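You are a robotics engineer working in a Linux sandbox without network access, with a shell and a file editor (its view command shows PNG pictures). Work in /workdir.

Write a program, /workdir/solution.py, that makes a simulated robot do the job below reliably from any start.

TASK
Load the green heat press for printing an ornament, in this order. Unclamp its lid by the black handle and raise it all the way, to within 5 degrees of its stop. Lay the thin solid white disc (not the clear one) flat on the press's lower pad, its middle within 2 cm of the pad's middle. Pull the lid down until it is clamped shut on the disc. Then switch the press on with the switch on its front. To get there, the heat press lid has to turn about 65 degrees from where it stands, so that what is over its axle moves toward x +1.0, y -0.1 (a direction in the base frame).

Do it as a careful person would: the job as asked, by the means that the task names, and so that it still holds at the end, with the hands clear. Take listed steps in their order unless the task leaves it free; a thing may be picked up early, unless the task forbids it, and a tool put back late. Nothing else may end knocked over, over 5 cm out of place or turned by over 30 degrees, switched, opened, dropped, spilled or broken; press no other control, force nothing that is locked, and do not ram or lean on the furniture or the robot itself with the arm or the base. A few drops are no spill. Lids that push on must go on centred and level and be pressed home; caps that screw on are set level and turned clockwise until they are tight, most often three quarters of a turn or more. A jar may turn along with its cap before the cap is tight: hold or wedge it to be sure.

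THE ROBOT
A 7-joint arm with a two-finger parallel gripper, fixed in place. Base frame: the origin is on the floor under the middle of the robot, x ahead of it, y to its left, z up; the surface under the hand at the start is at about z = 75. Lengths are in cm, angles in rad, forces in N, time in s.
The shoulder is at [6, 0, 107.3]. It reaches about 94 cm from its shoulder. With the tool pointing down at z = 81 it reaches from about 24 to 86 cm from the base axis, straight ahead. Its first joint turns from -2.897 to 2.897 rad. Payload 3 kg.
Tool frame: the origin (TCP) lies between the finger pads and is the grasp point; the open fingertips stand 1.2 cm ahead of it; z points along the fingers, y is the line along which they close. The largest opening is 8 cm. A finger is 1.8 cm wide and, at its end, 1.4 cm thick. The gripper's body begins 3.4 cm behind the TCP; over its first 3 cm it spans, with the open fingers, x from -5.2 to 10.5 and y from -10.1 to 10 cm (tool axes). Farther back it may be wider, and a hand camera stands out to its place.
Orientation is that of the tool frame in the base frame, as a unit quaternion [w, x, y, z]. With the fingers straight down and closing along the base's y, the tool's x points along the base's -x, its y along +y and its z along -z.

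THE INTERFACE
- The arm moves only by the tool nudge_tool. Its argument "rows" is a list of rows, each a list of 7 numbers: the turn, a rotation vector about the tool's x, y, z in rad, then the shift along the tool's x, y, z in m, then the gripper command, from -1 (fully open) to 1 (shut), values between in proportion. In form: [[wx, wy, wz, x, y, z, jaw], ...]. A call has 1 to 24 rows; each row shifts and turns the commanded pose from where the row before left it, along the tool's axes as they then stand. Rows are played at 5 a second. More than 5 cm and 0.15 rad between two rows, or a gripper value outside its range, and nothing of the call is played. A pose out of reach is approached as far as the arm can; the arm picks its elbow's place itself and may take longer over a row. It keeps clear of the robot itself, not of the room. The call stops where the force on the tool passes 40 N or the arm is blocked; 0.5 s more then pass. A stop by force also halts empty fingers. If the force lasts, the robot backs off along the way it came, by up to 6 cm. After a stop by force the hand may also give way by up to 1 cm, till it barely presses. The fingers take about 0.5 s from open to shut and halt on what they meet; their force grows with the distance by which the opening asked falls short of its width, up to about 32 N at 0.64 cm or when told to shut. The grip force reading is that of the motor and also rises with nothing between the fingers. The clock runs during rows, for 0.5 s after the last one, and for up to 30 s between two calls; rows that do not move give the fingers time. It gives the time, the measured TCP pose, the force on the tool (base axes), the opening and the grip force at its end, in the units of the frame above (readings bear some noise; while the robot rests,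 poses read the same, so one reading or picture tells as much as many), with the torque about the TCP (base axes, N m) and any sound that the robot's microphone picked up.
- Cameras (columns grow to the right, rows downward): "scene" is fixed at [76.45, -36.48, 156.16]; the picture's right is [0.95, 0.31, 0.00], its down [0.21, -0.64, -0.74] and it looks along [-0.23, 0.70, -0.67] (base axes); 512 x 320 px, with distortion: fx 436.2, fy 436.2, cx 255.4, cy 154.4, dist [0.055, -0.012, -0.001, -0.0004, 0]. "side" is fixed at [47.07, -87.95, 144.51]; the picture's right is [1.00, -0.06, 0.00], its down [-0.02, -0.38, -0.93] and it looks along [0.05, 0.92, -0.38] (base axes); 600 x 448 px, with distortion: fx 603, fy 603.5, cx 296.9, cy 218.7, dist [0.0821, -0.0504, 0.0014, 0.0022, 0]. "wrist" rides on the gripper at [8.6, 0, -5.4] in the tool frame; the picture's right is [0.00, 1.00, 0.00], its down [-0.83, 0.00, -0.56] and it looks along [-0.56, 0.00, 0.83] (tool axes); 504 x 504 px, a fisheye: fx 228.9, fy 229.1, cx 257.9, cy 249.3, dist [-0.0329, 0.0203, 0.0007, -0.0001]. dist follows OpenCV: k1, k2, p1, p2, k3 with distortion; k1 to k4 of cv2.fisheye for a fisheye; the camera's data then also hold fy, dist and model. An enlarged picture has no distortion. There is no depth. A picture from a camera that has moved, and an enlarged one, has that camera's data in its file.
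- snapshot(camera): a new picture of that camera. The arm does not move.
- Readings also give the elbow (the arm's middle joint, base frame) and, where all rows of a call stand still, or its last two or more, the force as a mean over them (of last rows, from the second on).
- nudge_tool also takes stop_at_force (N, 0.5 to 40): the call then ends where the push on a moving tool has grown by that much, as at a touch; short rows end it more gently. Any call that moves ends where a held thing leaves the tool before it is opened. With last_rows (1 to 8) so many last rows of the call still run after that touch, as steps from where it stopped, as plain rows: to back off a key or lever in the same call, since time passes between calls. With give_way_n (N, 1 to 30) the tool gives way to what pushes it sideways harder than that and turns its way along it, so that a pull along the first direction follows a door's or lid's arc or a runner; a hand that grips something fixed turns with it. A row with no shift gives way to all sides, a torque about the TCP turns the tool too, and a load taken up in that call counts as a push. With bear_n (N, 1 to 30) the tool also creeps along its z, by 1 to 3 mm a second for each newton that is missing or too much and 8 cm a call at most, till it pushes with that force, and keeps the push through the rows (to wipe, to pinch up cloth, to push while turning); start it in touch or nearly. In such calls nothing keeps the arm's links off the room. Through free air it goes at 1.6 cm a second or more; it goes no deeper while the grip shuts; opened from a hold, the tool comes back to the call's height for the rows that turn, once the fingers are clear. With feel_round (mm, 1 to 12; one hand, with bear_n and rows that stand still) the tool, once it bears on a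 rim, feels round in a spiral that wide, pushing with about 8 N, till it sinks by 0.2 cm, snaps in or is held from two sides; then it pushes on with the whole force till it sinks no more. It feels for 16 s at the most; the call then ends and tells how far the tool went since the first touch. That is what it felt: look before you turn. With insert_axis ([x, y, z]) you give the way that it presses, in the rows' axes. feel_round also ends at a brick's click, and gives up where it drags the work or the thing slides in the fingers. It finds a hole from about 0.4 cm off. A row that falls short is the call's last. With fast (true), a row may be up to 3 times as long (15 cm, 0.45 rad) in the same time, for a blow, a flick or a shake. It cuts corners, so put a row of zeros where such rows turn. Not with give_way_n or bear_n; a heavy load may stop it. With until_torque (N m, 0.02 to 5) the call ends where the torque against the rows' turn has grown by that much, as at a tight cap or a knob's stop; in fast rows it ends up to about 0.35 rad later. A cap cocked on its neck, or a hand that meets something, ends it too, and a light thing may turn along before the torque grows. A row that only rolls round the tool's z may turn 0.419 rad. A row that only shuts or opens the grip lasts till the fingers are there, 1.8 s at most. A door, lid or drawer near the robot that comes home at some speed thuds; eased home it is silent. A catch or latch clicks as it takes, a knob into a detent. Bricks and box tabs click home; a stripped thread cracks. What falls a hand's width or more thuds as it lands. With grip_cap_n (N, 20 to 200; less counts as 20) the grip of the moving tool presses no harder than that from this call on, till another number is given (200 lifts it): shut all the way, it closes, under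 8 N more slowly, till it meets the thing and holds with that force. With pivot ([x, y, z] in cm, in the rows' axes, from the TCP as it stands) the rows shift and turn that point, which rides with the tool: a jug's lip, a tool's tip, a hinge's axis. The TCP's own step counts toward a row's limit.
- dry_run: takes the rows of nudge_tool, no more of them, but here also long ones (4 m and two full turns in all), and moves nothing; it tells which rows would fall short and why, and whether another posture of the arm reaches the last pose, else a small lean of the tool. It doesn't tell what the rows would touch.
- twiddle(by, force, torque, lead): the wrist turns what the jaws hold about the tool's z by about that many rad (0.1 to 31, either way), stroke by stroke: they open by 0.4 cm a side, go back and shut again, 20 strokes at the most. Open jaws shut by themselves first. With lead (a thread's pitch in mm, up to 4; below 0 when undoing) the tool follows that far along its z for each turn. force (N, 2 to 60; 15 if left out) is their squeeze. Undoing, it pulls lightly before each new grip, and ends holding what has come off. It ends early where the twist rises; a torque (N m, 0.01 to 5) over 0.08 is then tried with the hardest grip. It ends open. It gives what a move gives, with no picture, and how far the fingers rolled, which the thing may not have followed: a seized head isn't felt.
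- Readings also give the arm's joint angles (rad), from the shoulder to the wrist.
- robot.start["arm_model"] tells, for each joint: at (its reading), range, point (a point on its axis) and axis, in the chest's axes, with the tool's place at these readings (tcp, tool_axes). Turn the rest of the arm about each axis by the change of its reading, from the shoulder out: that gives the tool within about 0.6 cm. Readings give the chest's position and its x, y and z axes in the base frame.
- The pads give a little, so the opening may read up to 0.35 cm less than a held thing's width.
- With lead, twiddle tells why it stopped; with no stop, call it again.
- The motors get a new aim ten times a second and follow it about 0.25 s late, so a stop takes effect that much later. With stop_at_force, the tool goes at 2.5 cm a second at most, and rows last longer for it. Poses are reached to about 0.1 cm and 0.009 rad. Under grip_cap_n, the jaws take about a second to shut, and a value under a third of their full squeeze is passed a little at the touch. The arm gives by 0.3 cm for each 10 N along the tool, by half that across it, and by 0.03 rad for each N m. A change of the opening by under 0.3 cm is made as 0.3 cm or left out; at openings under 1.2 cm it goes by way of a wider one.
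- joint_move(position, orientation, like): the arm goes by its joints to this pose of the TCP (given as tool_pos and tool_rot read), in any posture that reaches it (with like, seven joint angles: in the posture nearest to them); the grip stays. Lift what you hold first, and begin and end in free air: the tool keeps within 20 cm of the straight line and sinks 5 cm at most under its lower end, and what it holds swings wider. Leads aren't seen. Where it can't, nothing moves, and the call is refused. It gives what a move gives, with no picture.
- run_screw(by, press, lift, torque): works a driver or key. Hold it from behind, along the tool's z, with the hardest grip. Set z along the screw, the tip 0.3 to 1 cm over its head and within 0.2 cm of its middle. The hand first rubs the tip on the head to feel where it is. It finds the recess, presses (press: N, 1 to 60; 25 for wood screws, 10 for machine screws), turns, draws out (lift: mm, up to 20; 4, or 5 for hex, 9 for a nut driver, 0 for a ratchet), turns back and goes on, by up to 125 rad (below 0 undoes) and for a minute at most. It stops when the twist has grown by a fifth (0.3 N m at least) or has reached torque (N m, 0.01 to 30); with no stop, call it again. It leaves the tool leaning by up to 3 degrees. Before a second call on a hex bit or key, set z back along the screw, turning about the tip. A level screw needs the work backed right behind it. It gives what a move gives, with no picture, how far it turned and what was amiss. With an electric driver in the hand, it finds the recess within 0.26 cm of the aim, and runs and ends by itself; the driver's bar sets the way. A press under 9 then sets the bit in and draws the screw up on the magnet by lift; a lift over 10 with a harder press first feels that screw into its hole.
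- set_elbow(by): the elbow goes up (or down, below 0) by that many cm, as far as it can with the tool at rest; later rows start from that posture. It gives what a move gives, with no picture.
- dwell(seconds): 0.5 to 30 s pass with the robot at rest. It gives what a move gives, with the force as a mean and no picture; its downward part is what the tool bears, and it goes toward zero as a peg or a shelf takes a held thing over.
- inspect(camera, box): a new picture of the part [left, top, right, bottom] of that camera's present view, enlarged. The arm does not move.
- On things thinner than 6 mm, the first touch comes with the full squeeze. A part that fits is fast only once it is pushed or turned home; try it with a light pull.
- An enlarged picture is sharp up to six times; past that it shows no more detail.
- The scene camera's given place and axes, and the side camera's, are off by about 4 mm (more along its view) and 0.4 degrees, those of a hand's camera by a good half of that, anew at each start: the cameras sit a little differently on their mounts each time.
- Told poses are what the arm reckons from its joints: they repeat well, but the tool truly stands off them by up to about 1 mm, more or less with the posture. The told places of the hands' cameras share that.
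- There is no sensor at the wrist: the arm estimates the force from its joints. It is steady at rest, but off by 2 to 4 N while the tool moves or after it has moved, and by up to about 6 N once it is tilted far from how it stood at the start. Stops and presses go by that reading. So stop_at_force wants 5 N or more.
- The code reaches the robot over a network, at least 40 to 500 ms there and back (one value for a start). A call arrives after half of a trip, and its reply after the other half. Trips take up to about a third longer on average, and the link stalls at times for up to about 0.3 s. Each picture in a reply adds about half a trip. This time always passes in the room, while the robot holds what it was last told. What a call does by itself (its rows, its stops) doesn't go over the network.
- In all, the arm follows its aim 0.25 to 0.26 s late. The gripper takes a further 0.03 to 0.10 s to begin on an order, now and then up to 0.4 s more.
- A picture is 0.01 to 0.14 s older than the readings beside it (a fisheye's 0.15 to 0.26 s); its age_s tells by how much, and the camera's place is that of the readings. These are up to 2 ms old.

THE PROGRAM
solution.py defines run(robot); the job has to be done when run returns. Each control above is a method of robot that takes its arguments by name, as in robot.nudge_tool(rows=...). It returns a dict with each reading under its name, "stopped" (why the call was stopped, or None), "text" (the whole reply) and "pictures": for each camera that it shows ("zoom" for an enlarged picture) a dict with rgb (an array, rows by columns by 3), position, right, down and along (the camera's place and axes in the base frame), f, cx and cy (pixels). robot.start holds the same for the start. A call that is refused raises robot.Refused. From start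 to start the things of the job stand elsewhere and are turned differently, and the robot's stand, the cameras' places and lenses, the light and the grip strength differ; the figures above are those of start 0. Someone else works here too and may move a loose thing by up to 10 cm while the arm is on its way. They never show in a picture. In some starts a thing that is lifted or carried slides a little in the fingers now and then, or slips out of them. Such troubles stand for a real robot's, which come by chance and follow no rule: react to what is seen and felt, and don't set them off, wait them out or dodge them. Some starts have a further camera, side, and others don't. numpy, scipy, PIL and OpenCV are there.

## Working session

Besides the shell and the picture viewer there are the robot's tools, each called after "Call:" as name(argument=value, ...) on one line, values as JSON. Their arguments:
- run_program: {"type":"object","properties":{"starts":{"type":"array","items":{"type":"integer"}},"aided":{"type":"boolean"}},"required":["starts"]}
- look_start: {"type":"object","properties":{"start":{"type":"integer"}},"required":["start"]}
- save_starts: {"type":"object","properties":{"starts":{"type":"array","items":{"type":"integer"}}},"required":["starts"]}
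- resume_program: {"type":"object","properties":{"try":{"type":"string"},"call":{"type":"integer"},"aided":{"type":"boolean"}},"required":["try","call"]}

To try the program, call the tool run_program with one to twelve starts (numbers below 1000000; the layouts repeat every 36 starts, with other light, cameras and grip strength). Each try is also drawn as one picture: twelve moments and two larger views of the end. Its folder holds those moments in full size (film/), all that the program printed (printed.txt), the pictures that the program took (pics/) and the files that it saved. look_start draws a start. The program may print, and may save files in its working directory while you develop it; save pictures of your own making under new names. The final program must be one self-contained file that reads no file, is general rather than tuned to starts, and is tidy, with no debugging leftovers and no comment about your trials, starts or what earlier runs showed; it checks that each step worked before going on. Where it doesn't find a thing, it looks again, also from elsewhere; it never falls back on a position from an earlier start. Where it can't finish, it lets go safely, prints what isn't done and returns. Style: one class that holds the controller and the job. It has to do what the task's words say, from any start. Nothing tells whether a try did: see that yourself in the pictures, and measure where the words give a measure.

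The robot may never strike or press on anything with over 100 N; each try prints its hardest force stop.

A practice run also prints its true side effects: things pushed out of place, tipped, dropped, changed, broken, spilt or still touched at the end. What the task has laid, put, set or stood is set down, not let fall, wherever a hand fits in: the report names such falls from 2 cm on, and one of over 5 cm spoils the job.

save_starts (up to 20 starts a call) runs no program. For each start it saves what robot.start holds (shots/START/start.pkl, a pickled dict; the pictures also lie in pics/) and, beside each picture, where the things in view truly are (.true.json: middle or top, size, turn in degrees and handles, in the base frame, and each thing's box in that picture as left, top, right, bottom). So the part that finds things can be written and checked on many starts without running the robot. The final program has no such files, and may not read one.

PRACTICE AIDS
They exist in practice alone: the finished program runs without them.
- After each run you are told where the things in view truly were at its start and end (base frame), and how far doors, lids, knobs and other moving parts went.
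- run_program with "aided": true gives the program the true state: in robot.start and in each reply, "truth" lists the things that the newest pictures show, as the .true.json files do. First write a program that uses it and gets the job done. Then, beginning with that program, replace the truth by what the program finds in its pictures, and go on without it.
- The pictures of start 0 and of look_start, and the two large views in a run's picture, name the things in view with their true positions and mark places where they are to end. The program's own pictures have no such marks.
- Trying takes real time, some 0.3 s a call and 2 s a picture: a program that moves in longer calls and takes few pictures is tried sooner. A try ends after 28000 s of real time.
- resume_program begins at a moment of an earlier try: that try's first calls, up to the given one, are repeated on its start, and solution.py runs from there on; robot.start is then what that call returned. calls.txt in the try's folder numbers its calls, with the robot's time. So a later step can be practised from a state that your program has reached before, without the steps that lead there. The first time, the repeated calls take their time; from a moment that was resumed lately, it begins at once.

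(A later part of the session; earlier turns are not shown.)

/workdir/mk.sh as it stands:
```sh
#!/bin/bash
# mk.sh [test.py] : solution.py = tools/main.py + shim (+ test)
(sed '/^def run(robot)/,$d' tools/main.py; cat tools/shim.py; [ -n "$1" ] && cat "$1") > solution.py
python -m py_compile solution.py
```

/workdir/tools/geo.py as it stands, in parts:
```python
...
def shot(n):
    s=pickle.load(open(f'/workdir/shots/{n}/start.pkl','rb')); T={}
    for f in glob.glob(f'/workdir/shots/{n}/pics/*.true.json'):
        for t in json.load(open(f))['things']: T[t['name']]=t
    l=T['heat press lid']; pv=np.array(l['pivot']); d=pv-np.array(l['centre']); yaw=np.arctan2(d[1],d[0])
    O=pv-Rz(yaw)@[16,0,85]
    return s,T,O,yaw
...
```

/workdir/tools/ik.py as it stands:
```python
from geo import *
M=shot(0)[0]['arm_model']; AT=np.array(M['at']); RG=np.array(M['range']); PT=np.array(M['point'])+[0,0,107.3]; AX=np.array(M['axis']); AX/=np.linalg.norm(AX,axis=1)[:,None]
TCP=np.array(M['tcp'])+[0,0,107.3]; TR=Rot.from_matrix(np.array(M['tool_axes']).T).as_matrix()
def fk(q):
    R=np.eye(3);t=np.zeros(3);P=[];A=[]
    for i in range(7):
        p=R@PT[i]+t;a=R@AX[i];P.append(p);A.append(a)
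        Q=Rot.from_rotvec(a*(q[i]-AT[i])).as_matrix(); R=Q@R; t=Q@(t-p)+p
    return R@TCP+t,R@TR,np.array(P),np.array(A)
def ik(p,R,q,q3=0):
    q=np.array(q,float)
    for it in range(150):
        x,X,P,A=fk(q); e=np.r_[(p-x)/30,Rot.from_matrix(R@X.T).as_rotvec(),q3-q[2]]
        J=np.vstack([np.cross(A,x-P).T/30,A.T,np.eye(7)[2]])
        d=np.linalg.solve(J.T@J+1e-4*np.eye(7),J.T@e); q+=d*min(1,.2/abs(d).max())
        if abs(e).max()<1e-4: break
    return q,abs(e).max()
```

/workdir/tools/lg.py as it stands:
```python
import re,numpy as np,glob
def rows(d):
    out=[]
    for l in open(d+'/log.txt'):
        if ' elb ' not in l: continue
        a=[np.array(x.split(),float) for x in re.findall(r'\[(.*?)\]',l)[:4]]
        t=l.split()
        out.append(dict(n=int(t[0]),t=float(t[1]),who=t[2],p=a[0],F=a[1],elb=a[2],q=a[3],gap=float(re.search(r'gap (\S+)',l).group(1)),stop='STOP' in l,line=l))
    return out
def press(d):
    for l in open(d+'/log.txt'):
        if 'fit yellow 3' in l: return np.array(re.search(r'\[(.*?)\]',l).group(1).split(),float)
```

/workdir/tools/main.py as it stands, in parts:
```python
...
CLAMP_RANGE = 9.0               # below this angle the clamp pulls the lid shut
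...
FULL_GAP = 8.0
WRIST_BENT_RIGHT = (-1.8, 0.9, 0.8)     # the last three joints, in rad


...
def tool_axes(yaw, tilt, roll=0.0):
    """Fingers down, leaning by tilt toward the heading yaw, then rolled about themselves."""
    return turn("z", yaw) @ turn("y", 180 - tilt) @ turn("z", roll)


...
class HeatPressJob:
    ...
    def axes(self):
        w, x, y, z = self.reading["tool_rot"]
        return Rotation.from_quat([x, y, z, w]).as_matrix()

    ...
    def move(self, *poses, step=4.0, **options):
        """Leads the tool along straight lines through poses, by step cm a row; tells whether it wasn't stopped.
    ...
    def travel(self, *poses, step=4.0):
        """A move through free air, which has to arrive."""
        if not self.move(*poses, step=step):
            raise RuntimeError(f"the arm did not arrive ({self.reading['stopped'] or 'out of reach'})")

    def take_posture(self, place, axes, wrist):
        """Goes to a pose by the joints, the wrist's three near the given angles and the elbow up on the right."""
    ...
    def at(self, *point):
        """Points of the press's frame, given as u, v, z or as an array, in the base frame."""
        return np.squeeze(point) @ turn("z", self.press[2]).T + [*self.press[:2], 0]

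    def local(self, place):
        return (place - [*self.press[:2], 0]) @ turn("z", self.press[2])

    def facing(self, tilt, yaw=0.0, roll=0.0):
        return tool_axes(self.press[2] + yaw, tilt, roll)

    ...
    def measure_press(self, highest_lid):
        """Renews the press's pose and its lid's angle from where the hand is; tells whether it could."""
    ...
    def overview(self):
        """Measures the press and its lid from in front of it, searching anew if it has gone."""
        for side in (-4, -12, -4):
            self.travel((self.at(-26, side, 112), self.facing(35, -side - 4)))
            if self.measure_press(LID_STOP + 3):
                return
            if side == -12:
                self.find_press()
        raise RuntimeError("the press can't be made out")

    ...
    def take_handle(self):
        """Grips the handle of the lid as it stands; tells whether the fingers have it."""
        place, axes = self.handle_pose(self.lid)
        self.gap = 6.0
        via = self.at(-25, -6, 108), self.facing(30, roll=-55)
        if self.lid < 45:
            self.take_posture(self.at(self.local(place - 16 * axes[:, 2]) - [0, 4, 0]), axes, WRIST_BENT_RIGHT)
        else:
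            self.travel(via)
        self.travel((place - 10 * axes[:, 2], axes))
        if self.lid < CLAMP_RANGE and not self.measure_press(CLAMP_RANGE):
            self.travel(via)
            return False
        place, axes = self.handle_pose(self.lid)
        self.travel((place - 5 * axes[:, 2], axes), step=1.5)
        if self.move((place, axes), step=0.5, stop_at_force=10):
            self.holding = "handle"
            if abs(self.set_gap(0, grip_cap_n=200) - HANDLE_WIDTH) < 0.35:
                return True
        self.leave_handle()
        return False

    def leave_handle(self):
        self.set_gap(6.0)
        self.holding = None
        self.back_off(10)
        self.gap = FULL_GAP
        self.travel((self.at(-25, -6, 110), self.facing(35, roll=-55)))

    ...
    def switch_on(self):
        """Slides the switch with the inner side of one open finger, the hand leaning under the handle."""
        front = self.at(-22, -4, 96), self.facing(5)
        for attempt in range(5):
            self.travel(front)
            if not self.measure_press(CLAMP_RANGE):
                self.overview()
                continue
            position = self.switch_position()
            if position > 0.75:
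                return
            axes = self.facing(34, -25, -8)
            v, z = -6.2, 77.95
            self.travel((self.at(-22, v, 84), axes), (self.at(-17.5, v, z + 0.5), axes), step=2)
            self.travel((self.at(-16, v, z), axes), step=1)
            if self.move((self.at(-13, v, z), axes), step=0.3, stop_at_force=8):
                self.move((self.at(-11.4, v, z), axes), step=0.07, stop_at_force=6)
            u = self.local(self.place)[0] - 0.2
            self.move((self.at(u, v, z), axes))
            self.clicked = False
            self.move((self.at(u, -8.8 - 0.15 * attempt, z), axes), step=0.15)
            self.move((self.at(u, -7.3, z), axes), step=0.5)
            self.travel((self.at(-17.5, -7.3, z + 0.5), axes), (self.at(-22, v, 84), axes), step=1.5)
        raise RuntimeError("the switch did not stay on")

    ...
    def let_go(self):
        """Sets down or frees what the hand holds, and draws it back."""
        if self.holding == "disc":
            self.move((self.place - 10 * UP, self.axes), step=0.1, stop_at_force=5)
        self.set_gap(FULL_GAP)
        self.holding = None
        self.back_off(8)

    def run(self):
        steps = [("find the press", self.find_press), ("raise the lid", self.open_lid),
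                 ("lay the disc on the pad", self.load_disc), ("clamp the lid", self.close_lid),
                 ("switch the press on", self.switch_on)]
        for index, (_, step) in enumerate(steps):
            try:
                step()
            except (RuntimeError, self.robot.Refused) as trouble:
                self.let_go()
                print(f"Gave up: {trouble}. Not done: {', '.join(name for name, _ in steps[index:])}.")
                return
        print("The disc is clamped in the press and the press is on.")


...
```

```bash
cd /workdir && python - <<'EOF'
s=open('tools/main.py').read()
def rep(a,b):
    global s
    assert s.count(a)==1,(a,s.count(a))
    s=s.replace(a,b)
rep('''        via = self.at(-25, -6, 108), self.facing(30, roll=-55)
        if self.lid < 45:
            self.take_posture(self.at(self.local(place - 16 * axes[:, 2]) - [0, 4, 0]), axes, WRIST_BENT_RIGHT)
        else:
            self.travel(via)
        self.travel((place - 10 * axes[:, 2], axes))
        if self.lid < CLAMP_RANGE and not self.measure_press(CLAMP_RANGE):
            self.travel(via)
            return False
''','''        self.take_posture(self.at(self.local(place - 16 * axes[:, 2]) - [0, 6, 0]), axes, WRIST_FOR_HANDLE)
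        self.travel((place - 10 * axes[:, 2], axes))
        if self.lid < CLAMP_RANGE and not self.measure_press(CLAMP_RANGE):
            self.leave_handle()
            return False
''')
rep("WRIST_BENT_RIGHT = (-1.8, 0.9, 0.8)     # the last three joints, in rad\n",
"""# The last three joints, in rad. Left to itself, the wrist may bend backward and run into its limit.
WRIST_FOR_LOOKING = (-0.4, 0.7, 0.9)
WRIST_FOR_HANDLE = (-1.8, 0.9, 0.8)
WRIST_FOR_SWITCH = (-1.2, 0.9, 1.8)
""")
rep('''            self.travel((self.at(-26, side, 112), self.facing(35, -side - 4)))
''','''            pose = self.at(-26, side, 112), self.facing(35, -side - 4)
            if not self.move(pose):
                self.take_posture(*pose, WRIST_FOR_LOOKING)
''')
rep('''            self.travel((self.at(-22, v, 84), axes), (self.at(-17.5, v, z + 0.5), axes), step=2)
''','''            self.take_posture(self.at(-23, -7, 86), axes, WRIST_FOR_SWITCH)
            self.travel((self.at(-17.5, v, z + 0.5), axes), step=2)
''')
rep('''        for index, (_, step) in enumerate(steps):
            try:
                step()
            except (RuntimeError, self.robot.Refused) as trouble:
                self.let_go()
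                print(f"Gave up: {trouble}. Not done: {', '.join(name for name, _ in steps[index:])}.")
                return
''','''        for index, (_, step) in enumerate(steps):
            if not (self.attempt(step) or index > 0 and self.attempt(self.overview, step)):
                print(f"Not done: {', '.join(name for name, _ in steps[index:])}.")
                return
''')
rep('''    def run(self):
''','''    def attempt(self, *steps):
        """Tells whether the steps worked; where one didn't, says why and lets go."""
        try:
            for step in steps:
                step()
        except (RuntimeError, self.robot.Refused) as trouble:
            print(f"Trouble: {trouble}.")
            self.let_go()
            return False
        return True

    def run(self):
''')
open('tools/main.py','w').write(s)
EOF
./mk.sh
```

```text
(no output)
```

Call:
run_program(starts=[119,136,138,139,141,142,143,133])

```text
start 119: the program ran to its end; ended at 150 s after 84 calls; force stops 0; side effects: none; picture: runs/021_start119/film.png
truly, at the start (base frame, cm): heat press lid middle [73.6, 32.0, 84.0], turned to -0.0 degrees (shut 0.0, open 65.0); white print blank middle [41.2, -11.7, 75.1], turned 155.0 degrees; heat press switch middle [63.4, 27.7, 77.1], slid to 0.0 (shut 0.0, open 1.4); engraver switch middle [73.4, -1.3, 95.0], slid to 0.0 (shut 0.0, open 1.4); start key middle [78.0, 4.0, 98.7], slid to -0.0 (shut 0.0, open 0.2)
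truly, at the end (base frame, cm): heat press lid middle [73.6, 31.9, 84.1], turned to 0.1 degrees (shut 0.0, open 65.0); white print blank middle [72.5, 31.6, 81.1], turned 155.0 degrees; heat press switch middle [63.3, 26.1, 77.1], slid to 1.4 (shut 0.0, open 1.4); heat press middle [78.9, 31.9, 81.2], turned -90.0 degrees; start key middle [78.0, 4.0, 98.7], slid to -0.0 (shut 0.0, open 0.2); engraver switch middle [73.4, -1.3, 95.0], slid to 0.0 (shut 0.0, open 1.4); laser engraver middle [84.0, 4.0, 86.8], turned -90.0 degrees; clear acrylic blank middle [64.5, -6.5, 75.1], turned -90.0 degrees; engraver drawer middle [81.5, 4.0, 78.1], slid to 0.0 (shut 0.0, open 15.5)
truly, parts that move: heat press lid turns from 0 (shut) to 65 (open) degrees: -0 at the start, -0 to 65 on the way, 0.1 at the end; heat press switch slides from 0 (shut) to 14 (open) mm: 0 at the start, 0 to 14 on the way, 14 at the end; engraver switch slides from 0 (shut) to 14 (open) mm: 0 at the start, 0 to 0 on the way, 0 at the end; start key slides from 0 (shut) to 2 (open) mm: -0 at the start, -0 to -0 on the way, -0 at the end; engraver drawer slides from 0 (shut) to 155 (open) mm: 0 at the start, 0 to 0 on the way, 0 at the end; turntable switch slides from 0 (shut) to 14 (open) mm: 0 at the start, 0 to 0 on the way, 0 at the end; turntable plate turns from 0 (shut) to 360 (open) degrees: 0 at the start, 0 to 0 on the way, 0 at the end; kitchen scale tare button slides from 0 (shut) to 2 (open) mm: -0 at the start, -0 to -0 on the way, -0 at the end
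The disc is clamped in the press and the press is on.

start 136: the program ran to its end; ended at 147 s after 78 calls; force stops 0; side effects: none; picture: runs/021_start136/film.png
truly, at the start (base frame, cm): heat press lid middle [78.6, 32.0, 84.0], turned to -0.0 degrees (shut 0.0, open 65.0); white print blank middle [62.5, 2.9, 75.1], turned 150.0 degrees; heat press switch middle [68.4, 27.7, 77.1], slid to 0.0 (shut 0.0, open 1.4)
truly, at the end (base frame, cm): heat press lid middle [78.6, 31.9, 84.1], turned to 0.1 degrees (shut 0.0, open 65.0); white print blank middle [77.8, 31.2, 81.1], turned 150.0 degrees; heat press switch middle [68.3, 26.1, 77.1], slid to 1.4 (shut 0.0, open 1.4); heat press middle [83.9, 31.9, 81.2], turned -90.0 degrees; start key middle [83.0, 4.0, 98.7], slid to -0.0 (shut 0.0, open 0.2); engraver switch middle [78.4, -1.3, 95.0], slid to 0.0 (shut 0.0, open 1.4); laser engraver middle [89.0, 4.0, 86.8], turned -90.0 degrees; clear acrylic blank middle [69.5, -6.5, 75.1], turned -90.0 degrees; engraver drawer middle [86.5, 4.0, 78.1], slid to 0.0 (shut 0.0, open 15.5)
truly, parts that move: heat press lid turns from 0 (shut) to 65 (open) degrees: -0 at the start, -0 to 65 on the way, 0.1 at the end; heat press switch slides from 0 (shut) to 14 (open) mm: 0 at the start, 0 to 14 on the way, 14 at the end; engraver switch slides from 0 (shut) to 14 (open) mm: 0 at the start, 0 to 0 on the way, 0 at the end; start key slides from 0 (shut) to 2 (open) mm: -0 at the start, -0 to -0 on the way, -0 at the end; engraver drawer slides from 0 (shut) to 155 (open) mm: 0 at the start, 0 to 0 on the way, 0 at the end; turntable switch slides from 0 (shut) to 14 (open) mm: 0 at the start, 0 to 0 on the way, 0 at the end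; turntable plate turns from 0 (shut) to 360 (open) degrees: 0 at the start, 0 to 0 on the way, 0 at the end
The disc is clamped in the press and the press is on.

start 138: the program ran to its end; ended at 159 s after 80 calls; force stops 0; side effects: none; picture: runs/021_start138/film.png
truly, at the start (base frame, cm): heat press lid middle [78.6, 37.0, 84.0], turned to -0.0 degrees (shut 0.0, open 65.0); white print blank middle [57.3, 19.8, 75.1], turned 41.0 degrees; heat press switch middle [68.4, 32.7, 77.1], slid to 0.0 (shut 0.0, open 1.4)
truly, at the end (base frame, cm): heat press lid middle [78.6, 36.9, 84.1], turned to 0.1 degrees (shut 0.0, open 65.0); white print blank middle [77.8, 36.4, 81.1], turned 41.0 degrees; heat press switch middle [68.3, 31.1, 77.1], slid to 1.4 (shut 0.0, open 1.4); heat press middle [84.0, 36.9, 81.2], turned -90.0 degrees; start key middle [83.0, 9.0, 98.7], slid to -0.0 (shut 0.0, open 0.2); engraver switch middle [78.4, 3.7, 95.0], slid to 0.0 (shut 0.0, open 1.4); laser engraver middle [89.0, 9.0, 86.8], turned -90.0 degrees; clear acrylic blank middle [69.5, -1.5, 75.1], turned -90.0 degrees; engraver drawer middle [86.5, 9.0, 78.1], slid to 0.0 (shut 0.0, open 15.5)
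truly, parts that move: heat press lid turns from 0 (shut) to 65 (open) degrees: -0 at the start, -0 to 65 on the way, 0.1 at the end; heat press switch slides from 0 (shut) to 14 (open) mm: 0 at the start, 0 to 14 on the way, 14 at the end; engraver switch slides from 0 (shut) to 14 (open) mm: 0 at the start, 0 to 0 on the way, 0 at the end; start key slides from 0 (shut) to 2 (open) mm: -0 at the start, -0 to -0 on the way, -0 at the end; engraver drawer slides from 0 (shut) to 155 (open) mm: 0 at the start, 0 to 0 on the way, 0 at the end; turntable switch slides from 0 (shut) to 14 (open) mm: 0 at the start, 0 to 0 on the way, 0 at the end; turntable plate turns from 0 (shut) to 360 (open) degrees: 0 at the start, 0 to 0 on the way, 0 at the end
The disc is clamped in the press and the press is on.

start 139: the program ran to its end; ended at 68 s after 42 calls; force stops 0; side effects: none; picture: runs/021_start139/film.png
truly, at the start (base frame, cm): heat press lid middle [73.6, 37.0, 84.0], turned to -0.0 degrees (shut 0.0, open 65.0); white print blank middle [36.7, -2.4, 75.1], turned 160.0 degrees; heat press switch middle [63.4, 32.7, 77.1], slid to 0.0 (shut 0.0, open 1.4); engraver switch middle [73.4, 3.7, 95.0], slid to 0.0 (shut 0.0, open 1.4); start key middle [78.0, 9.0, 98.7], slid to -0.0 (shut 0.0, open 0.2)
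truly, at the end (base frame, cm): heat press lid middle [81.6, 36.9, 98.5], turned to 65.0 degrees (shut 0.0, open 65.0); white print blank middle [36.7, -2.4, 75.1], turned 160.0 degrees; heat press pad top [73.0, 36.9, 81.0], turned -90.0 degrees; heat press switch middle [63.3, 32.6, 77.1], slid to 0.0 (shut 0.0, open 1.4); clear acrylic blank middle [64.5, -1.5, 75.1], turned -90.0 degrees; turntable switch middle [62.8, -14.3, 76.7], slid to 0.0 (shut 0.0, open 1.4); engraver switch middle [73.4, 3.7, 95.0], slid to 0.0 (shut 0.0, open 1.4); turntable plate middle [71.0, -15.0, 79.2], turned to 0.0 degrees (shut 0.0, open 360.0); display turntable middle [71.0, -15.0, 76.8], turned -90.0 degrees; start key middle [78.0, 9.0, 98.7], slid to -0.0 (shut 0.0, open 0.2)
truly, parts that move: heat press lid turns from 0 (shut) to 65 (open) degrees: -0 at the start, -0 to 65 on the way, 65 at the end; heat press switch slides from 0 (shut) to 14 (open) mm: 0 at the start, 0 to 0 on the way, 0 at the end; engraver switch slides from 0 (shut) to 14 (open) mm: 0 at the start, 0 to 0 on the way, 0 at the end; start key slides from 0 (shut) to 2 (open) mm: -0 at the start, -0 to -0 on the way, -0 at the end; engraver drawer slides from 0 (shut) to 155 (open) mm: 0 at the start, 0 to 0 on the way, 0 at the end; turntable switch slides from 0 (shut) to 14 (open) mm: 0 at the start, 0 to 0 on the way, 0 at the end; turntable plate turns from 0 (shut) to 360 (open) degrees: 0 at the start, 0 to 0 on the way, 0 at the end
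Trouble: the arm did not arrive (out of reach).
Trouble: the arm did not arrive (out of reach).
Not done: lay the disc on the pad, clamp the lid, switch the press on.

start 141: the program ran to its end; ended at 182 s after 84 calls; force stops 0; side effects: none; picture: runs/021_start141/film.png
truly, at the start (base frame, cm): heat press lid middle [73.6, 37.0, 84.0], turned to -0.0 degrees (shut 0.0, open 65.0); white print blank middle [44.1, 33.2, 75.1], turned 129.0 degrees; heat press switch middle [63.4, 32.7, 77.1], slid to 0.0 (shut 0.0, open 1.4); engraver switch middle [73.4, 3.7, 95.0], slid to 0.0 (shut 0.0, open 1.4); start key middle [78.0, 9.0, 98.7], slid to -0.0 (shut 0.0, open 0.2)
truly, at the end (base frame, cm): heat press lid middle [73.6, 36.9, 84.1], turned to 0.1 degrees (shut 0.0, open 65.0); white print blank middle [72.6, 36.5, 81.1], turned 130.0 degrees; heat press switch middle [63.3, 31.1, 77.1], slid to 1.4 (shut 0.0, open 1.4); heat press middle [79.0, 36.9, 81.2], turned -90.0 degrees; start key middle [78.0, 9.0, 98.7], slid to -0.0 (shut 0.0, open 0.2); engraver switch middle [73.4, 3.7, 95.0], slid to 0.0 (shut 0.0, open 1.4); laser engraver middle [84.0, 9.0, 86.8], turned -90.0 degrees; clear acrylic blank middle [64.5, -1.5, 75.1], turned -90.0 degrees; engraver drawer middle [81.5, 9.0, 78.1], slid to 0.0 (shut 0.0, open 15.5)
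truly, parts that move: heat press lid turns from 0 (shut) to 65 (open) degrees: -0 at the start, -0 to 65 on the way, 0.1 at the end; heat press switch slides from 0 (shut) to 14 (open) mm: 0 at the start, 0 to 14 on the way, 14 at the end; engraver switch slides from 0 (shut) to 14 (open) mm: 0 at the start, 0 to 0 on the way, 0 at the end; start key slides from 0 (shut) to 2 (open) mm: -0 at the start, -0 to -0 on the way, -0 at the end; engraver drawer slides from 0 (shut) to 155 (open) mm: 0 at the start, 0 to 0 on the way, 0 at the end; turntable switch slides from 0 (shut) to 14 (open) mm: 0 at the start, 0 to 0 on the way, 0 at the end; turntable plate turns from 0 (shut) to 360 (open) degrees: 0 at the start, 0 to 0 on the way, 0 at the end
The disc is clamped in the press and the press is on.

start 142: the program ran to its end; ended at 137 s after 78 calls; force stops 0; side effects: none; picture: runs/021_start142/film.png
truly, at the start (base frame, cm): heat press lid middle [75.6, 35.7, 84.0], turned to -0.0 degrees (shut 0.0, open 65.0); white print blank middle [43.3, 18.0, 75.1], turned -140.0 degrees; heat press switch middle [64.8, 32.7, 77.1], slid to 0.0 (shut 0.0, open 1.4)
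truly, at the end (base frame, cm): heat press lid middle [75.5, 35.6, 84.1], turned to 0.1 degrees (shut 0.0, open 65.0); white print blank middle [74.8, 35.1, 81.1], turned -140.0 degrees; heat press switch middle [64.6, 31.3, 77.1], slid to 1.4 (shut 0.0, open 1.4); heat press middle [80.9, 34.9, 81.2], turned -97.0 degrees; start key middle [78.0, 4.0, 98.7], slid to -0.0 (shut 0.0, open 0.2); engraver switch middle [73.3, -1.3, 95.0], slid to 0.0 (shut 0.0, open 1.4); laser engraver middle [84.0, 4.0, 86.8], turned -90.0 degrees
truly, parts that move: heat press lid turns from 0 (shut) to 65 (open) degrees: -0 at the start, -0 to 65 on the way, 0.1 at the end; heat press switch slides from 0 (shut) to 14 (open) mm: 0 at the start, 0 to 14 on the way, 14 at the end; engraver switch slides from 0 (shut) to 14 (open) mm: 0 at the start, 0 to 0 on the way, 0 at the end; start key slides from 0 (shut) to 2 (open) mm: -0 at the start, -0 to -0 on the way, -0 at the end; engraver drawer slides from 0 (shut) to 155 (open) mm: 0 at the start, 0 to 0 on the way, 0 at the end; turntable switch slides from 0 (shut) to 14 (open) mm: 0 at the start, 0 to 0 on the way, 0 at the end
The disc is clamped in the press and the press is on.

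start 143: the program ran to its end; ended at 186 s after 104 calls; force stops 1, the hardest at 40 N; side effects: none; picture: runs/021_start143/film.png
truly, at the start (base frame, cm): heat press lid middle [65.7, 34.3, 84.0], turned to -0.0 degrees (shut 0.0, open 65.0); white print blank middle [40.3, 11.7, 75.1], turned 47.0 degrees; heat press switch middle [55.1, 30.9, 77.1], slid to 0.0 (shut 0.0, open 1.4)
truly, at the end (base frame, cm): heat press lid middle [65.7, 34.2, 84.1], turned to 0.1 degrees (shut 0.0, open 65.0); white print blank middle [64.9, 33.8, 81.1], turned 51.0 degrees; heat press switch middle [55.0, 29.4, 77.1], slid to 1.4 (shut 0.0, open 1.4); heat press middle [71.1, 33.8, 81.2], turned -95.0 degrees; start key middle [73.0, 9.0, 98.7], slid to -0.0 (shut 0.0, open 0.2); engraver switch middle [68.4, 3.7, 95.0], slid to 0.0 (shut 0.0, open 1.4); clear acrylic blank middle [59.5, -1.5, 75.1], turned -90.0 degrees; laser engraver middle [79.0, 9.0, 86.8], turned -90.0 degrees; engraver drawer middle [76.5, 9.0, 78.1], slid to 0.0 (shut 0.0, open 15.5)
truly, parts that move: heat press lid turns from 0 (shut) to 65 (open) degrees: -0 at the start, -0 to 65 on the way, 0.1 at the end; heat press switch slides from 0 (shut) to 14 (open) mm: 0 at the start, 0 to 14 on the way, 14 at the end; engraver switch slides from 0 (shut) to 14 (open) mm: 0 at the start, 0 to 0 on the way, 0 at the end; start key slides from 0 (shut) to 2 (open) mm: -0 at the start, -0 to -0 on the way, -0 at the end; engraver drawer slides from 0 (shut) to 155 (open) mm: 0 at the start, 0 to 0 on the way, 0 at the end; turntable switch slides from 0 (shut) to 14 (open) mm: 0 at the start, 0 to 0 on the way, 0 at the end; turntable plate turns from 0 (shut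) to 360 (open) degrees: 0 at the start, 0 to 0 on the way, 0 at the end
The disc is clamped in the press and the press is on.

start 133: the program ran to its end; ended at 144 s after 78 calls; force stops 0; side effects: none; picture: runs/021_start133/film.png
truly, at the start (base frame, cm): heat press lid middle [25.9, 71.1, 84.0], turned to -0.0 degrees (shut 0.0, open 65.0); white print blank middle [26.6, 32.0, 75.1], turned -131.0 degrees; heat press switch middle [21.7, 60.8, 77.1], slid to 0.0 (shut 0.0, open 1.4)
truly, at the end (base frame, cm): heat press lid middle [25.9, 71.0, 84.1], turned to 0.1 degrees (shut 0.0, open 65.0); white print blank middle [25.7, 70.0, 81.1], turned -131.0 degrees; heat press switch middle [22.8, 59.7, 77.1], slid to 1.4 (shut 0.0, open 1.4); heat press middle [29.7, 74.9, 81.2], turned -45.0 degrees; start key middle [48.8, 54.4, 98.7], slid to -0.0 (shut 0.0, open 0.2); engraver switch middle [49.3, 47.4, 95.0], slid to 0.0 (shut 0.0, open 1.4); laser engraver middle [53.0, 58.7, 86.8], turned -45.0 degrees; clear acrylic blank middle [46.7, 37.5, 75.1], turned -45.0 degrees; engraver drawer middle [51.2, 56.9, 78.1], slid to 0.0 (shut 0.0, open 15.5)
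truly, parts that move: heat press lid turns from 0 (shut) to 65 (open) degrees: -0 at the start, -0 to 65 on the way, 0.1 at the end; heat press switch slides from 0 (shut) to 14 (open) mm: 0 at the start, 0 to 14 on the way, 14 at the end; engraver switch slides from 0 (shut) to 14 (open) mm: 0 at the start, 0 to 0 on the way, 0 at the end; start key slides from 0 (shut) to 2 (open) mm: -0 at the start, -0 to -0 on the way, -0 at the end; engraver drawer slides from 0 (shut) to 155 (open) mm: 0 at the start, 0 to 0 on the way, 0 at the end; turntable switch slides from 0 (shut) to 14 (open) mm: 0 at the start, 0 to 0 on the way, 0 at the end; turntable plate turns from 0 (shut) to 360 (open) degrees: 0 at the start, 0 to 0 on the way, 0 at the end
The disc is clamped in the press and the press is on.
```

```bash
cd /workdir && grep -v "fit" runs/021_start139/log.txt | sed 's/  */ /g; s/time:.*elbow//' | sed -n '16,30p' | cut -c1-260; echo; grep -v "fit\|time:" runs/021_start143/log.txt | sed 's/  */ /g; s/elb.*\]//' | sed -n '16,62p' | cut -c1-170
```

```text
 disc [-5.68 4.93 81.3 ] r 3.78 e 0.18 b -0.14
 26 45.9 find_disc<load_disc [-30.02 -19.99 112.11] F [1. 1. 0.] gap 8.0 elb [-73. -40. 139.] q [ 0.45 -0.47 -0.01 2.42 -0. 1.2 0.43] 
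 disc [-36.19 -39.23 75.3 ] r 3.73 e 0.98 b 0.11
 29 49.4 pick_disc<load_disc [-36.23 -39.22 87.43] F [1. 1. 0.] gap 8.0 elb [-69. -44. 139.] q [ 0.41 -0.35 -0.67 3.03 -0.57 0.37 0.3 ] 
 30 50.9 pick_disc<load_disc [-36.23 -39.24 81.79] F [-0. 1. 1.] gap 8.0 elb [-59. -39. 139.] q [ 0.87 -0.02 -1. 3.03 -0.16 0.05 0.03] short
 : [13.71, -1.59, 139.0] | out of reach, approached as far as the arm can: row 4 (row 4: joint 4 at its end (1 is at the shoulder); short by 0.7 cm and 0.0 ra
 31 52.0 set_gap<let_go [-36.23 -39.23 81.78] F [-0. 1. 1.] gap 8.0 elb [-59. -39. 139.] q [ 0.87 -0.02 -1. 3.03 -0.16 0.05 0.03] 
 32 54.2 back_off<let_go [-36.83 -39.23 89.82] F [-1. 1. -0.] gap 8.0 elb [-74. -48. 137.] q [ 0.51 -0.55 -0.81 3.03 -0.74 0.56 0.4 ] 
 33 57.5 overview<attempt [-25.96 -4. 112.11] F [ 1. 1. -1.] gap 8.0 elb [-67. -38. 140.] q [ 0.8 -0.28 -0.05 2.39 -0.69 0.69 1.22] 
 36 60.1 find_disc<load_disc [-30. -20.01 112.1 ] F [ 1. 1. -0.] gap 8.0 elb [-70. -46. 138.] q [ 0.89 -0.52 -0.4 2.41 -0.2 1.22 0.61] 
 disc [-36.2 -39.18 75.3 ] r 3.73 e 0.98 b 0.14
 39 63.4 pick_disc<load_disc [-36.24 -39.19 87.33] F [ 1. 2. -1.] gap 8.0 elb [-69. -45. 139.] q [ 0.51 -0.37 -0.8 3.02 -0.68 0.39 0.36] 
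 40 64.9 pick_disc<load_disc [-36.18 -39.19 81.73] F [ 0. 1. -1.] gap 8.0 elb [-59. -38. 139.] q [ 0.98 -0.02 -1.09 3.04 -0.1 0.05 -0.02] short
 : [13.9, -1.41, 139.0] | out of reach, approached as far as the arm can: row 4 (row 4: joint 4 at its end (1 is at the shoulder); short by 0.7 cm and 0.0
 41 66.0 set_gap<let_go [-36.17 -39.19 81.73] F [ 0. 2. -1.] gap 8.0 elb [-59. -38. 139.] q [ 0.98 -0.02 -1.09 3.03 -0.1 0.05 -0.02] 

 disc [-5.67 3.78 81.3 ] r 3.79 e 0.18 b -0.16
 26 45.4 find_disc<load_disc [-30.15 -19.88 112.1 ] F [ 2. 1. -2.] gap 7.99  
 disc [-22.77 -24.6 75.3 ] r 3.73 e 0.97 b 0.19
 29 48.4 pick_disc<load_disc [-22.71 -24.74 87.37] F [-0. 0. 0.] gap 7.99  
 30 50.5 pick_disc<load_disc [-22.8 -24.49 79.28] F [ 1. -1. -1.] gap 7.99  
 disc [-22.81 -24.58 75.3 ] r 3.70 e 0.92 b 0.20
 34 52.8 pick_disc<load_disc [-22.77 -24.51 77.42] F [ 1. 1. -1.] gap 7.99  
 35 54.4 touch_down<pick_disc [-22.82 -24.52 76.82] F [ 1. 1. -0.] gap 7.99  
 36 55.7 touch_down<pick_disc [-22.82 -24.53 76.72] F [ 1. 1. -1.] gap 7.99  
 37 58.7 touch_down<pick_disc [-22.89 -24.59 76.3 ] F [-1. 1. -1.] gap 7.99  STOP stopped in row 12: the force on the tool passed its limit at 40 N (the readings 
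 38 60.5 set_gap<pick_disc [-22.86 -24.51 76.29] F [ 0. 1. -2.] gap 7.39  
 39 65.8 carry_disc<load_disc [-15.2 -2.37 81.59] F [ 0. 1. -2.] gap 0.0  STOP stopped in row 23: the held thing left the tool; the commanded pose is now the m 
 40 67.3 set_gap<leave_disc [-15.22 -2.35 81.59] F [ 0. 1. -1.] gap 7.99  
 41 69.7 leave_disc<load_disc [-15.91 -2.53 92.61] F [ 0. 1. -2.] gap 7.99  
 42 72.0 overview<load_disc [-25.96 -4.08 112.04] F [ 0. 1. -0.] gap 7.99  
 disc [-5.72 4.94 81.3 ] r 3.72 e 0.18 b -0.15
 46 74.8 find_disc<load_disc [-29.99 -19.93 112.08] F [ 2. 1. -1.] gap 7.99  
 disc [-17.4 -2.46 75.3 ] r 3.73 e 0.98 b 0.18
 49 78.2 pick_disc<load_disc [-17.44 -2.47 87.32] F [ 0. -1. -1.] gap 7.99  
 50 80.3 pick_disc<load_disc [-17.4 -2.47 79.32] F [ 1. 0. -1.] gap 7.99  
 disc [-22.65 5.55 75.3 ] r 3.72 e 0.94 b 0.23
 54 83.7 pick_disc<load_disc [-22.62 5.55 83.32] F [ 1. -0. -1.] gap 7.99  
 55 85.4 pick_disc<load_disc [-22.64 5.56 79.38] F [ 1. 1. -1.] gap 7.99  
 disc [-22.73 5.65 75.3 ] r 3.70 e 0.92 b 0.22
 59 87.7 pick_disc<load_disc [-22.71 5.6 77.5 ] F [ 1. 1. -1.] gap 7.99  
 60 89.3 touch_down<pick_disc [-22.71 5.61 76.83] F [ 1. 0. -1.] gap 7.99  
 61 90.6 touch_down<pick_disc [-22.72 5.6 76.75] F [ 2. 1. -1.] gap 7.99  
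 62 94.0 touch_down<pick_disc [-22.75 5.63 76.3 ] F [ 1. 2. -0.] gap 7.99  STOP stopped in row 14: the force on the tool changed by as much as was asked; the co 
 63 96.2 set_gap<pick_disc [-22.76 5.62 76.3 ] F [ 1. 1. -1.] gap 7.36  
 64 101.6 carry_disc<load_disc [-1.86 -0.68 83.99] F [ 1. 1. -0.] gap 7.36  
 65 102.9 carry_disc<load_disc [-0.34 -0.5 84.01] F [-0. 0. -2.] gap 7.36  
 66 104.8 touch_down<carry_disc [-0.42 -0.46 82.88] F [ 1. -0. -1.] gap 7.36  
 67 106.0 touch_down<carry_disc [-0.39 -0.49 82.76] F [ 1. 0. -1.] gap 7.36  
 68 109.2 touch_down<carry_disc [-0.38 -0.48 82.39] F [ 1. -0. 1.] gap 7.36  STOP stopped in row 13: the force on the tool changed by as much as was asked; the co 
 69 110.5 set_gap<leave_disc [-0.38 -0.47 82.39] F [ 1. -0. -0.] gap 7.99  
 70 113.8 leave_disc<load_disc [-15.9 -2.5 93.39] F [ 1. 0. -1.] gap 7.99  
 71 116.0 overview<load_disc [-25.86 -4.02 112.03] F [ 1. 1. -0.] gap 7.99  
 disc [-0.07 -0.5 81.3 ] r 3.76 e 0.99 b 0.35
 75 120.2 take_posture<take_handle [ -3.64 -6.03 121.85] F [-1. -1. 0.] gap 7.99  
 76 121.9 take_handle<close_lid [ 1.04 0.07 118.27] F [-0. -1. 0.] gap 6.01  
 77 123.8 take_handle<close_lid [ 4.95 0.11 115.21] F [-2. 1. 2.] gap 6.01  
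 78 127.0 take_handle<close_lid [ 8.96 0.02 112.04] F [-1. 0. -0.] gap 6.01  
 79 129.1 set_gap<take_handle [ 8.95 0.02 112.02] F [-3. -0. -2.] gap 2.38  
 80 131.1 set_gap<swing [ 8.97 -0.01 112.06] F [-1. 1. 1.] gap 2.81  
 81 136.6 swing<close_lid [-10.37 -0.13 94.23] F [-0. -1. 3.] gap 2.84  
 82 137.6 swing<close_lid [-10.37 -0.11 94.23] F [-0. 0. 2.] gap 2.81  
 83 138.9 set_gap<close_lid [-10.36 -0.11 94.23] F [0. 1. 1.] gap 2.38  
```

View /workdir/runs/021_start143/film.png

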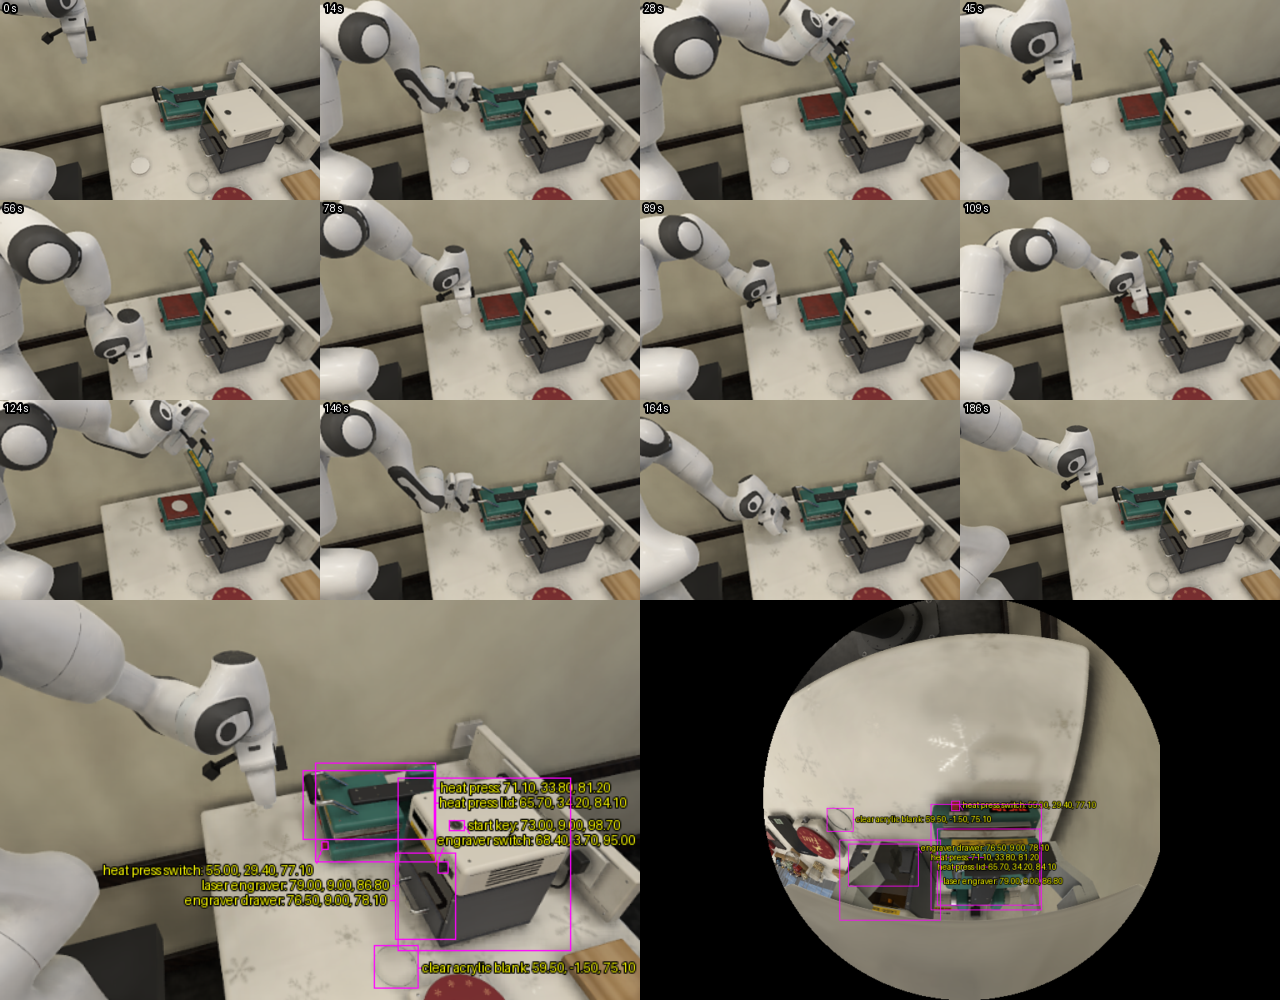

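```bash
cd /workdir && export PYTHONPATH=$PYTHONPATH:tools; cat > /tmp/sim2.py <<'EOF'
import main as S
from ik import *
np.set_printoptions(suppress=True,linewidth=200)
def ik5(p,R,q,q5):
    q=np.array(q,float)
    for it in range(200):
        x,X,P,A=fk(q); e=np.r_[(p-x)/30,Rot.from_matrix(R@X.T).as_rotvec(),q5-q[4]]
        J=np.vstack([np.cross(A,x-P).T/30,A.T,np.eye(7)[4]])
        d=np.linalg.solve(J.T@J+1e-4*np.eye(7),J.T@e); q+=d*min(1,.2/abs(d).max())
        if abs(e).max()<1e-4: break
    return q,abs(e).max()
for x,y in ((36.7,-2.4),(33,0),(30,15),(41,0)):
  for q5 in (-0.6,-1.0,-1.4,-1.9):
    h=np.arctan2(y,x); q=np.array([h-.4,0,.4,2.8,q5,.4,h-q5])
    out=[]
    for z in (95,87.3,79.3,76.3):
        q,e=ik5(np.array([x,y,z]),S.tool_axes(0,4),q,q5); J=fk(q)[2]
        out.append('%s%s'%(q.round(2),'' if e<1e-3 else '!'))
    print(x,y,q5,*out[1:],J[3].round(0),J[5].round(0))
for n in range(36):
    s,T,O,yaw=shot(n)
    if 'white print blank' in T:
        c=np.array(T['white print blank']['centre']); print(n,round(np.hypot(*c[:2])),(Rz(yaw).T@(c-O))[:2].round(0),end='; ')
EOF
python /tmp/sim2.py
```

```text
36.7 -2.4 -0.6 [ 0.44 -0.35 -0.71  3.03 -0.6   0.37  0.31] [ 2.97 -0.13 -3.22  2.98 -0.6  -0.05  0.35] [ 3.22 -0.3  -3.45  2.94 -0.6  -0.18  0.38] [ 23.  -1. 135.] [27. -6. 96.]
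36.7 -2.4 -1.0 [ 0.79 -0.52 -1.16  2.98 -1.    0.54  0.58] [ 2.68 -0.15 -3.02  2.93 -1.   -0.01  0.66] [ 3.29 -0.33 -3.59  2.88 -1.   -0.19  0.72] [ 24.  -1. 135.] [29. -8. 96.]
36.7 -2.4 -1.4 [ 1.01 -1.04 -1.46  2.93 -1.4   1.03  0.8 ] [ 1.85 -0.28 -2.27  2.86 -1.4   0.19  0.94] [ 3.4  -0.39 -3.73  2.79 -1.4  -0.24  1.11] [ 25.   0. 134.] [ 31. -10.  97.]
36.7 -2.4 -1.9 [-1.93 -0.8   1.57  2.68 -1.9  -0.88  1.77] [-2.54 -0.43  2.21  2.67 -1.9  -0.38  1.67] [-3.14 -0.38  2.79  2.67 -1.9  -0.16  1.59] [ 25.  -3. 134.] [ 35. -11.  97.]
33 0 -0.6 [ 0.31 -0.46 -0.54  3.15 -0.6   0.39  0.37] [ 0.41  0.11 -0.59  3.09 -0.6  -0.13  0.42] [ 0.37  0.31 -0.52  3.04 -0.6  -0.29  0.47] [ 23.   2. 135.] [24. -4. 96.]
33 0 -1.0 [ 0.62 -0.58 -0.98  3.1  -1.    0.55  0.63] [ 0.39  0.13 -0.66  3.03 -1.   -0.12  0.73] [ 0.59  0.4  -0.79  2.98 -1.   -0.35  0.83] [ 24.   5. 134.] [26. -6. 97.]
33 0 -1.4 [ 0.91 -1.06 -1.39  3.05 -1.4   1.03  0.84] [ 3.11 -0.14 -3.45  2.95 -1.4  -0.07  1.07] [ 4.2  -0.76 -4.36  2.85 -1.4  -0.7   1.36]! [ 24.  17. 128.] [31. -8. 99.]
33 0 -1.9 [-1.75 -0.77  1.46  2.81 -1.9  -0.84  1.78] [-2.65 -0.27  2.36  2.81 -1.9  -0.22  1.65] [-4.02 -0.34  3.64  2.82 -1.9   0.14  1.49] [ 20. -11. 135.] [31. -9. 97.]
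30 15 -0.6 [ 0.89 -0.4  -0.51  3.1  -0.6   0.4   0.97] [ 1.07  0.12 -0.65  3.05 -0.6  -0.07  1.02] [ 1.    0.31 -0.55  3.   -0.6  -0.23  1.06] [ 18.  11. 135.] [24.  7. 97.]
30 15 -1.0 [ 1.26 -0.54 -0.99  3.05 -1.    0.56  1.23] [ 3.98 -0.12 -3.66  2.99 -1.   -0.05  1.33] [ 4.25 -0.37 -3.88  2.94 -1.   -0.26  1.41] [ 19.  13. 135.] [27.  6. 97.]
30 15 -1.4 [ 1.56 -1.04 -1.4   3.   -1.4   1.06  1.44] [ 2.83 -0.16 -2.58  2.92 -1.4   0.1   1.63] [ 4.68 -0.74 -4.27  2.81 -1.4  -0.62  1.95]! [ 14.  24. 128.] [32.  7. 97.]
30 15 -1.9 [-1.2  -0.84  1.5   2.75 -1.9  -0.88  2.39] [-1.81 -0.39  2.14  2.75 -1.9  -0.31  2.3 ] [-2.64 -0.32  2.93  2.75 -1.9  -0.05  2.2 ] [ 22.   7. 135.] [34.  8. 97.]
41 0 -0.6 [ 0.84 -0.27 -0.99  2.9  -0.6   0.38  0.41] [ 2.83 -0.19 -2.98  2.86 -0.6   0.03  0.44] [ 3.12 -0.32 -3.26  2.82 -0.6  -0.08  0.46] [ 24.  -1. 135.] [32. -4. 96.]
41 0 -1.0 [ 1.13 -0.49 -1.36  2.85 -1.    0.56  0.69] [ 2.42 -0.24 -2.65  2.8  -1.    0.11  0.74] [ 2.99 -0.33 -3.21  2.77 -1.   -0.04  0.79] [ 24.  -3. 134.] [33. -6. 97.]
41 0 -1.4 [ 1.25 -1.05 -1.52  2.8  -1.4   1.05  0.9 ] [ 1.79 -0.48 -2.1   2.75 -1.4   0.39  1.  ] [ 2.45 -0.38 -2.73  2.7  -1.4   0.13  1.08] [ 23.  -9. 134.] [35. -8. 97.]
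41 0 -1.9 [-1.95 -0.86  1.66  2.53 -1.9  -0.93  1.92] [-2.36 -0.6   2.15  2.52 -1.9  -0.53  1.86] [-2.65 -0.55  2.44  2.51 -1.9  -0.37  1.81] [ 28.   6. 131.] [42. -9. 97.]
0 51 [-27. -18.]; 1 55 [-18. -29.]; 2 49 [-33.  -4.]; 3 56 [-23. -12.]; 4 43 [-31. -18.]; 5 51 [-25. -19.]; 6 51 [-27. -31.]; 7 40 [-33. -24.]; 8 48 [-14. -47.]; 9 67 [-15.  -4.]; 10 59 [-17. -13.]; 11 43 [-32. -44.]; 12 54 [-20. -50.]; 13 50 [-24.  -8.]; 14 66 [-21.  -4.]; 15 56 [-16. -49.]; 16 48 [-21. -41.]; 17 45 [-27. -28.]; 18 67 [-14.  -5.]; 19 42 [-33.  -8.]; 20 56 [-20. -13.]; 21 47 [-26. -34.]; 22 46 [-28. -40.]; 23 54 [-24.  -8.]; 24 50 [-28.  -3.]; 25 42 [-26. -28.]; 26 55 [-21.  -4.]; 27 61 [-20.  -2.]; 28 63 [-16. -29.]; 29 66 [-14. -19.]; 30 61 [-21. -17.]; 31 37 [-36. -39.]; 32 57 [-15. -42.]; 33 55 [-29.  -4.]; 34 47 [-29. -22.]; 35 42 [-23. -25.]; 
```

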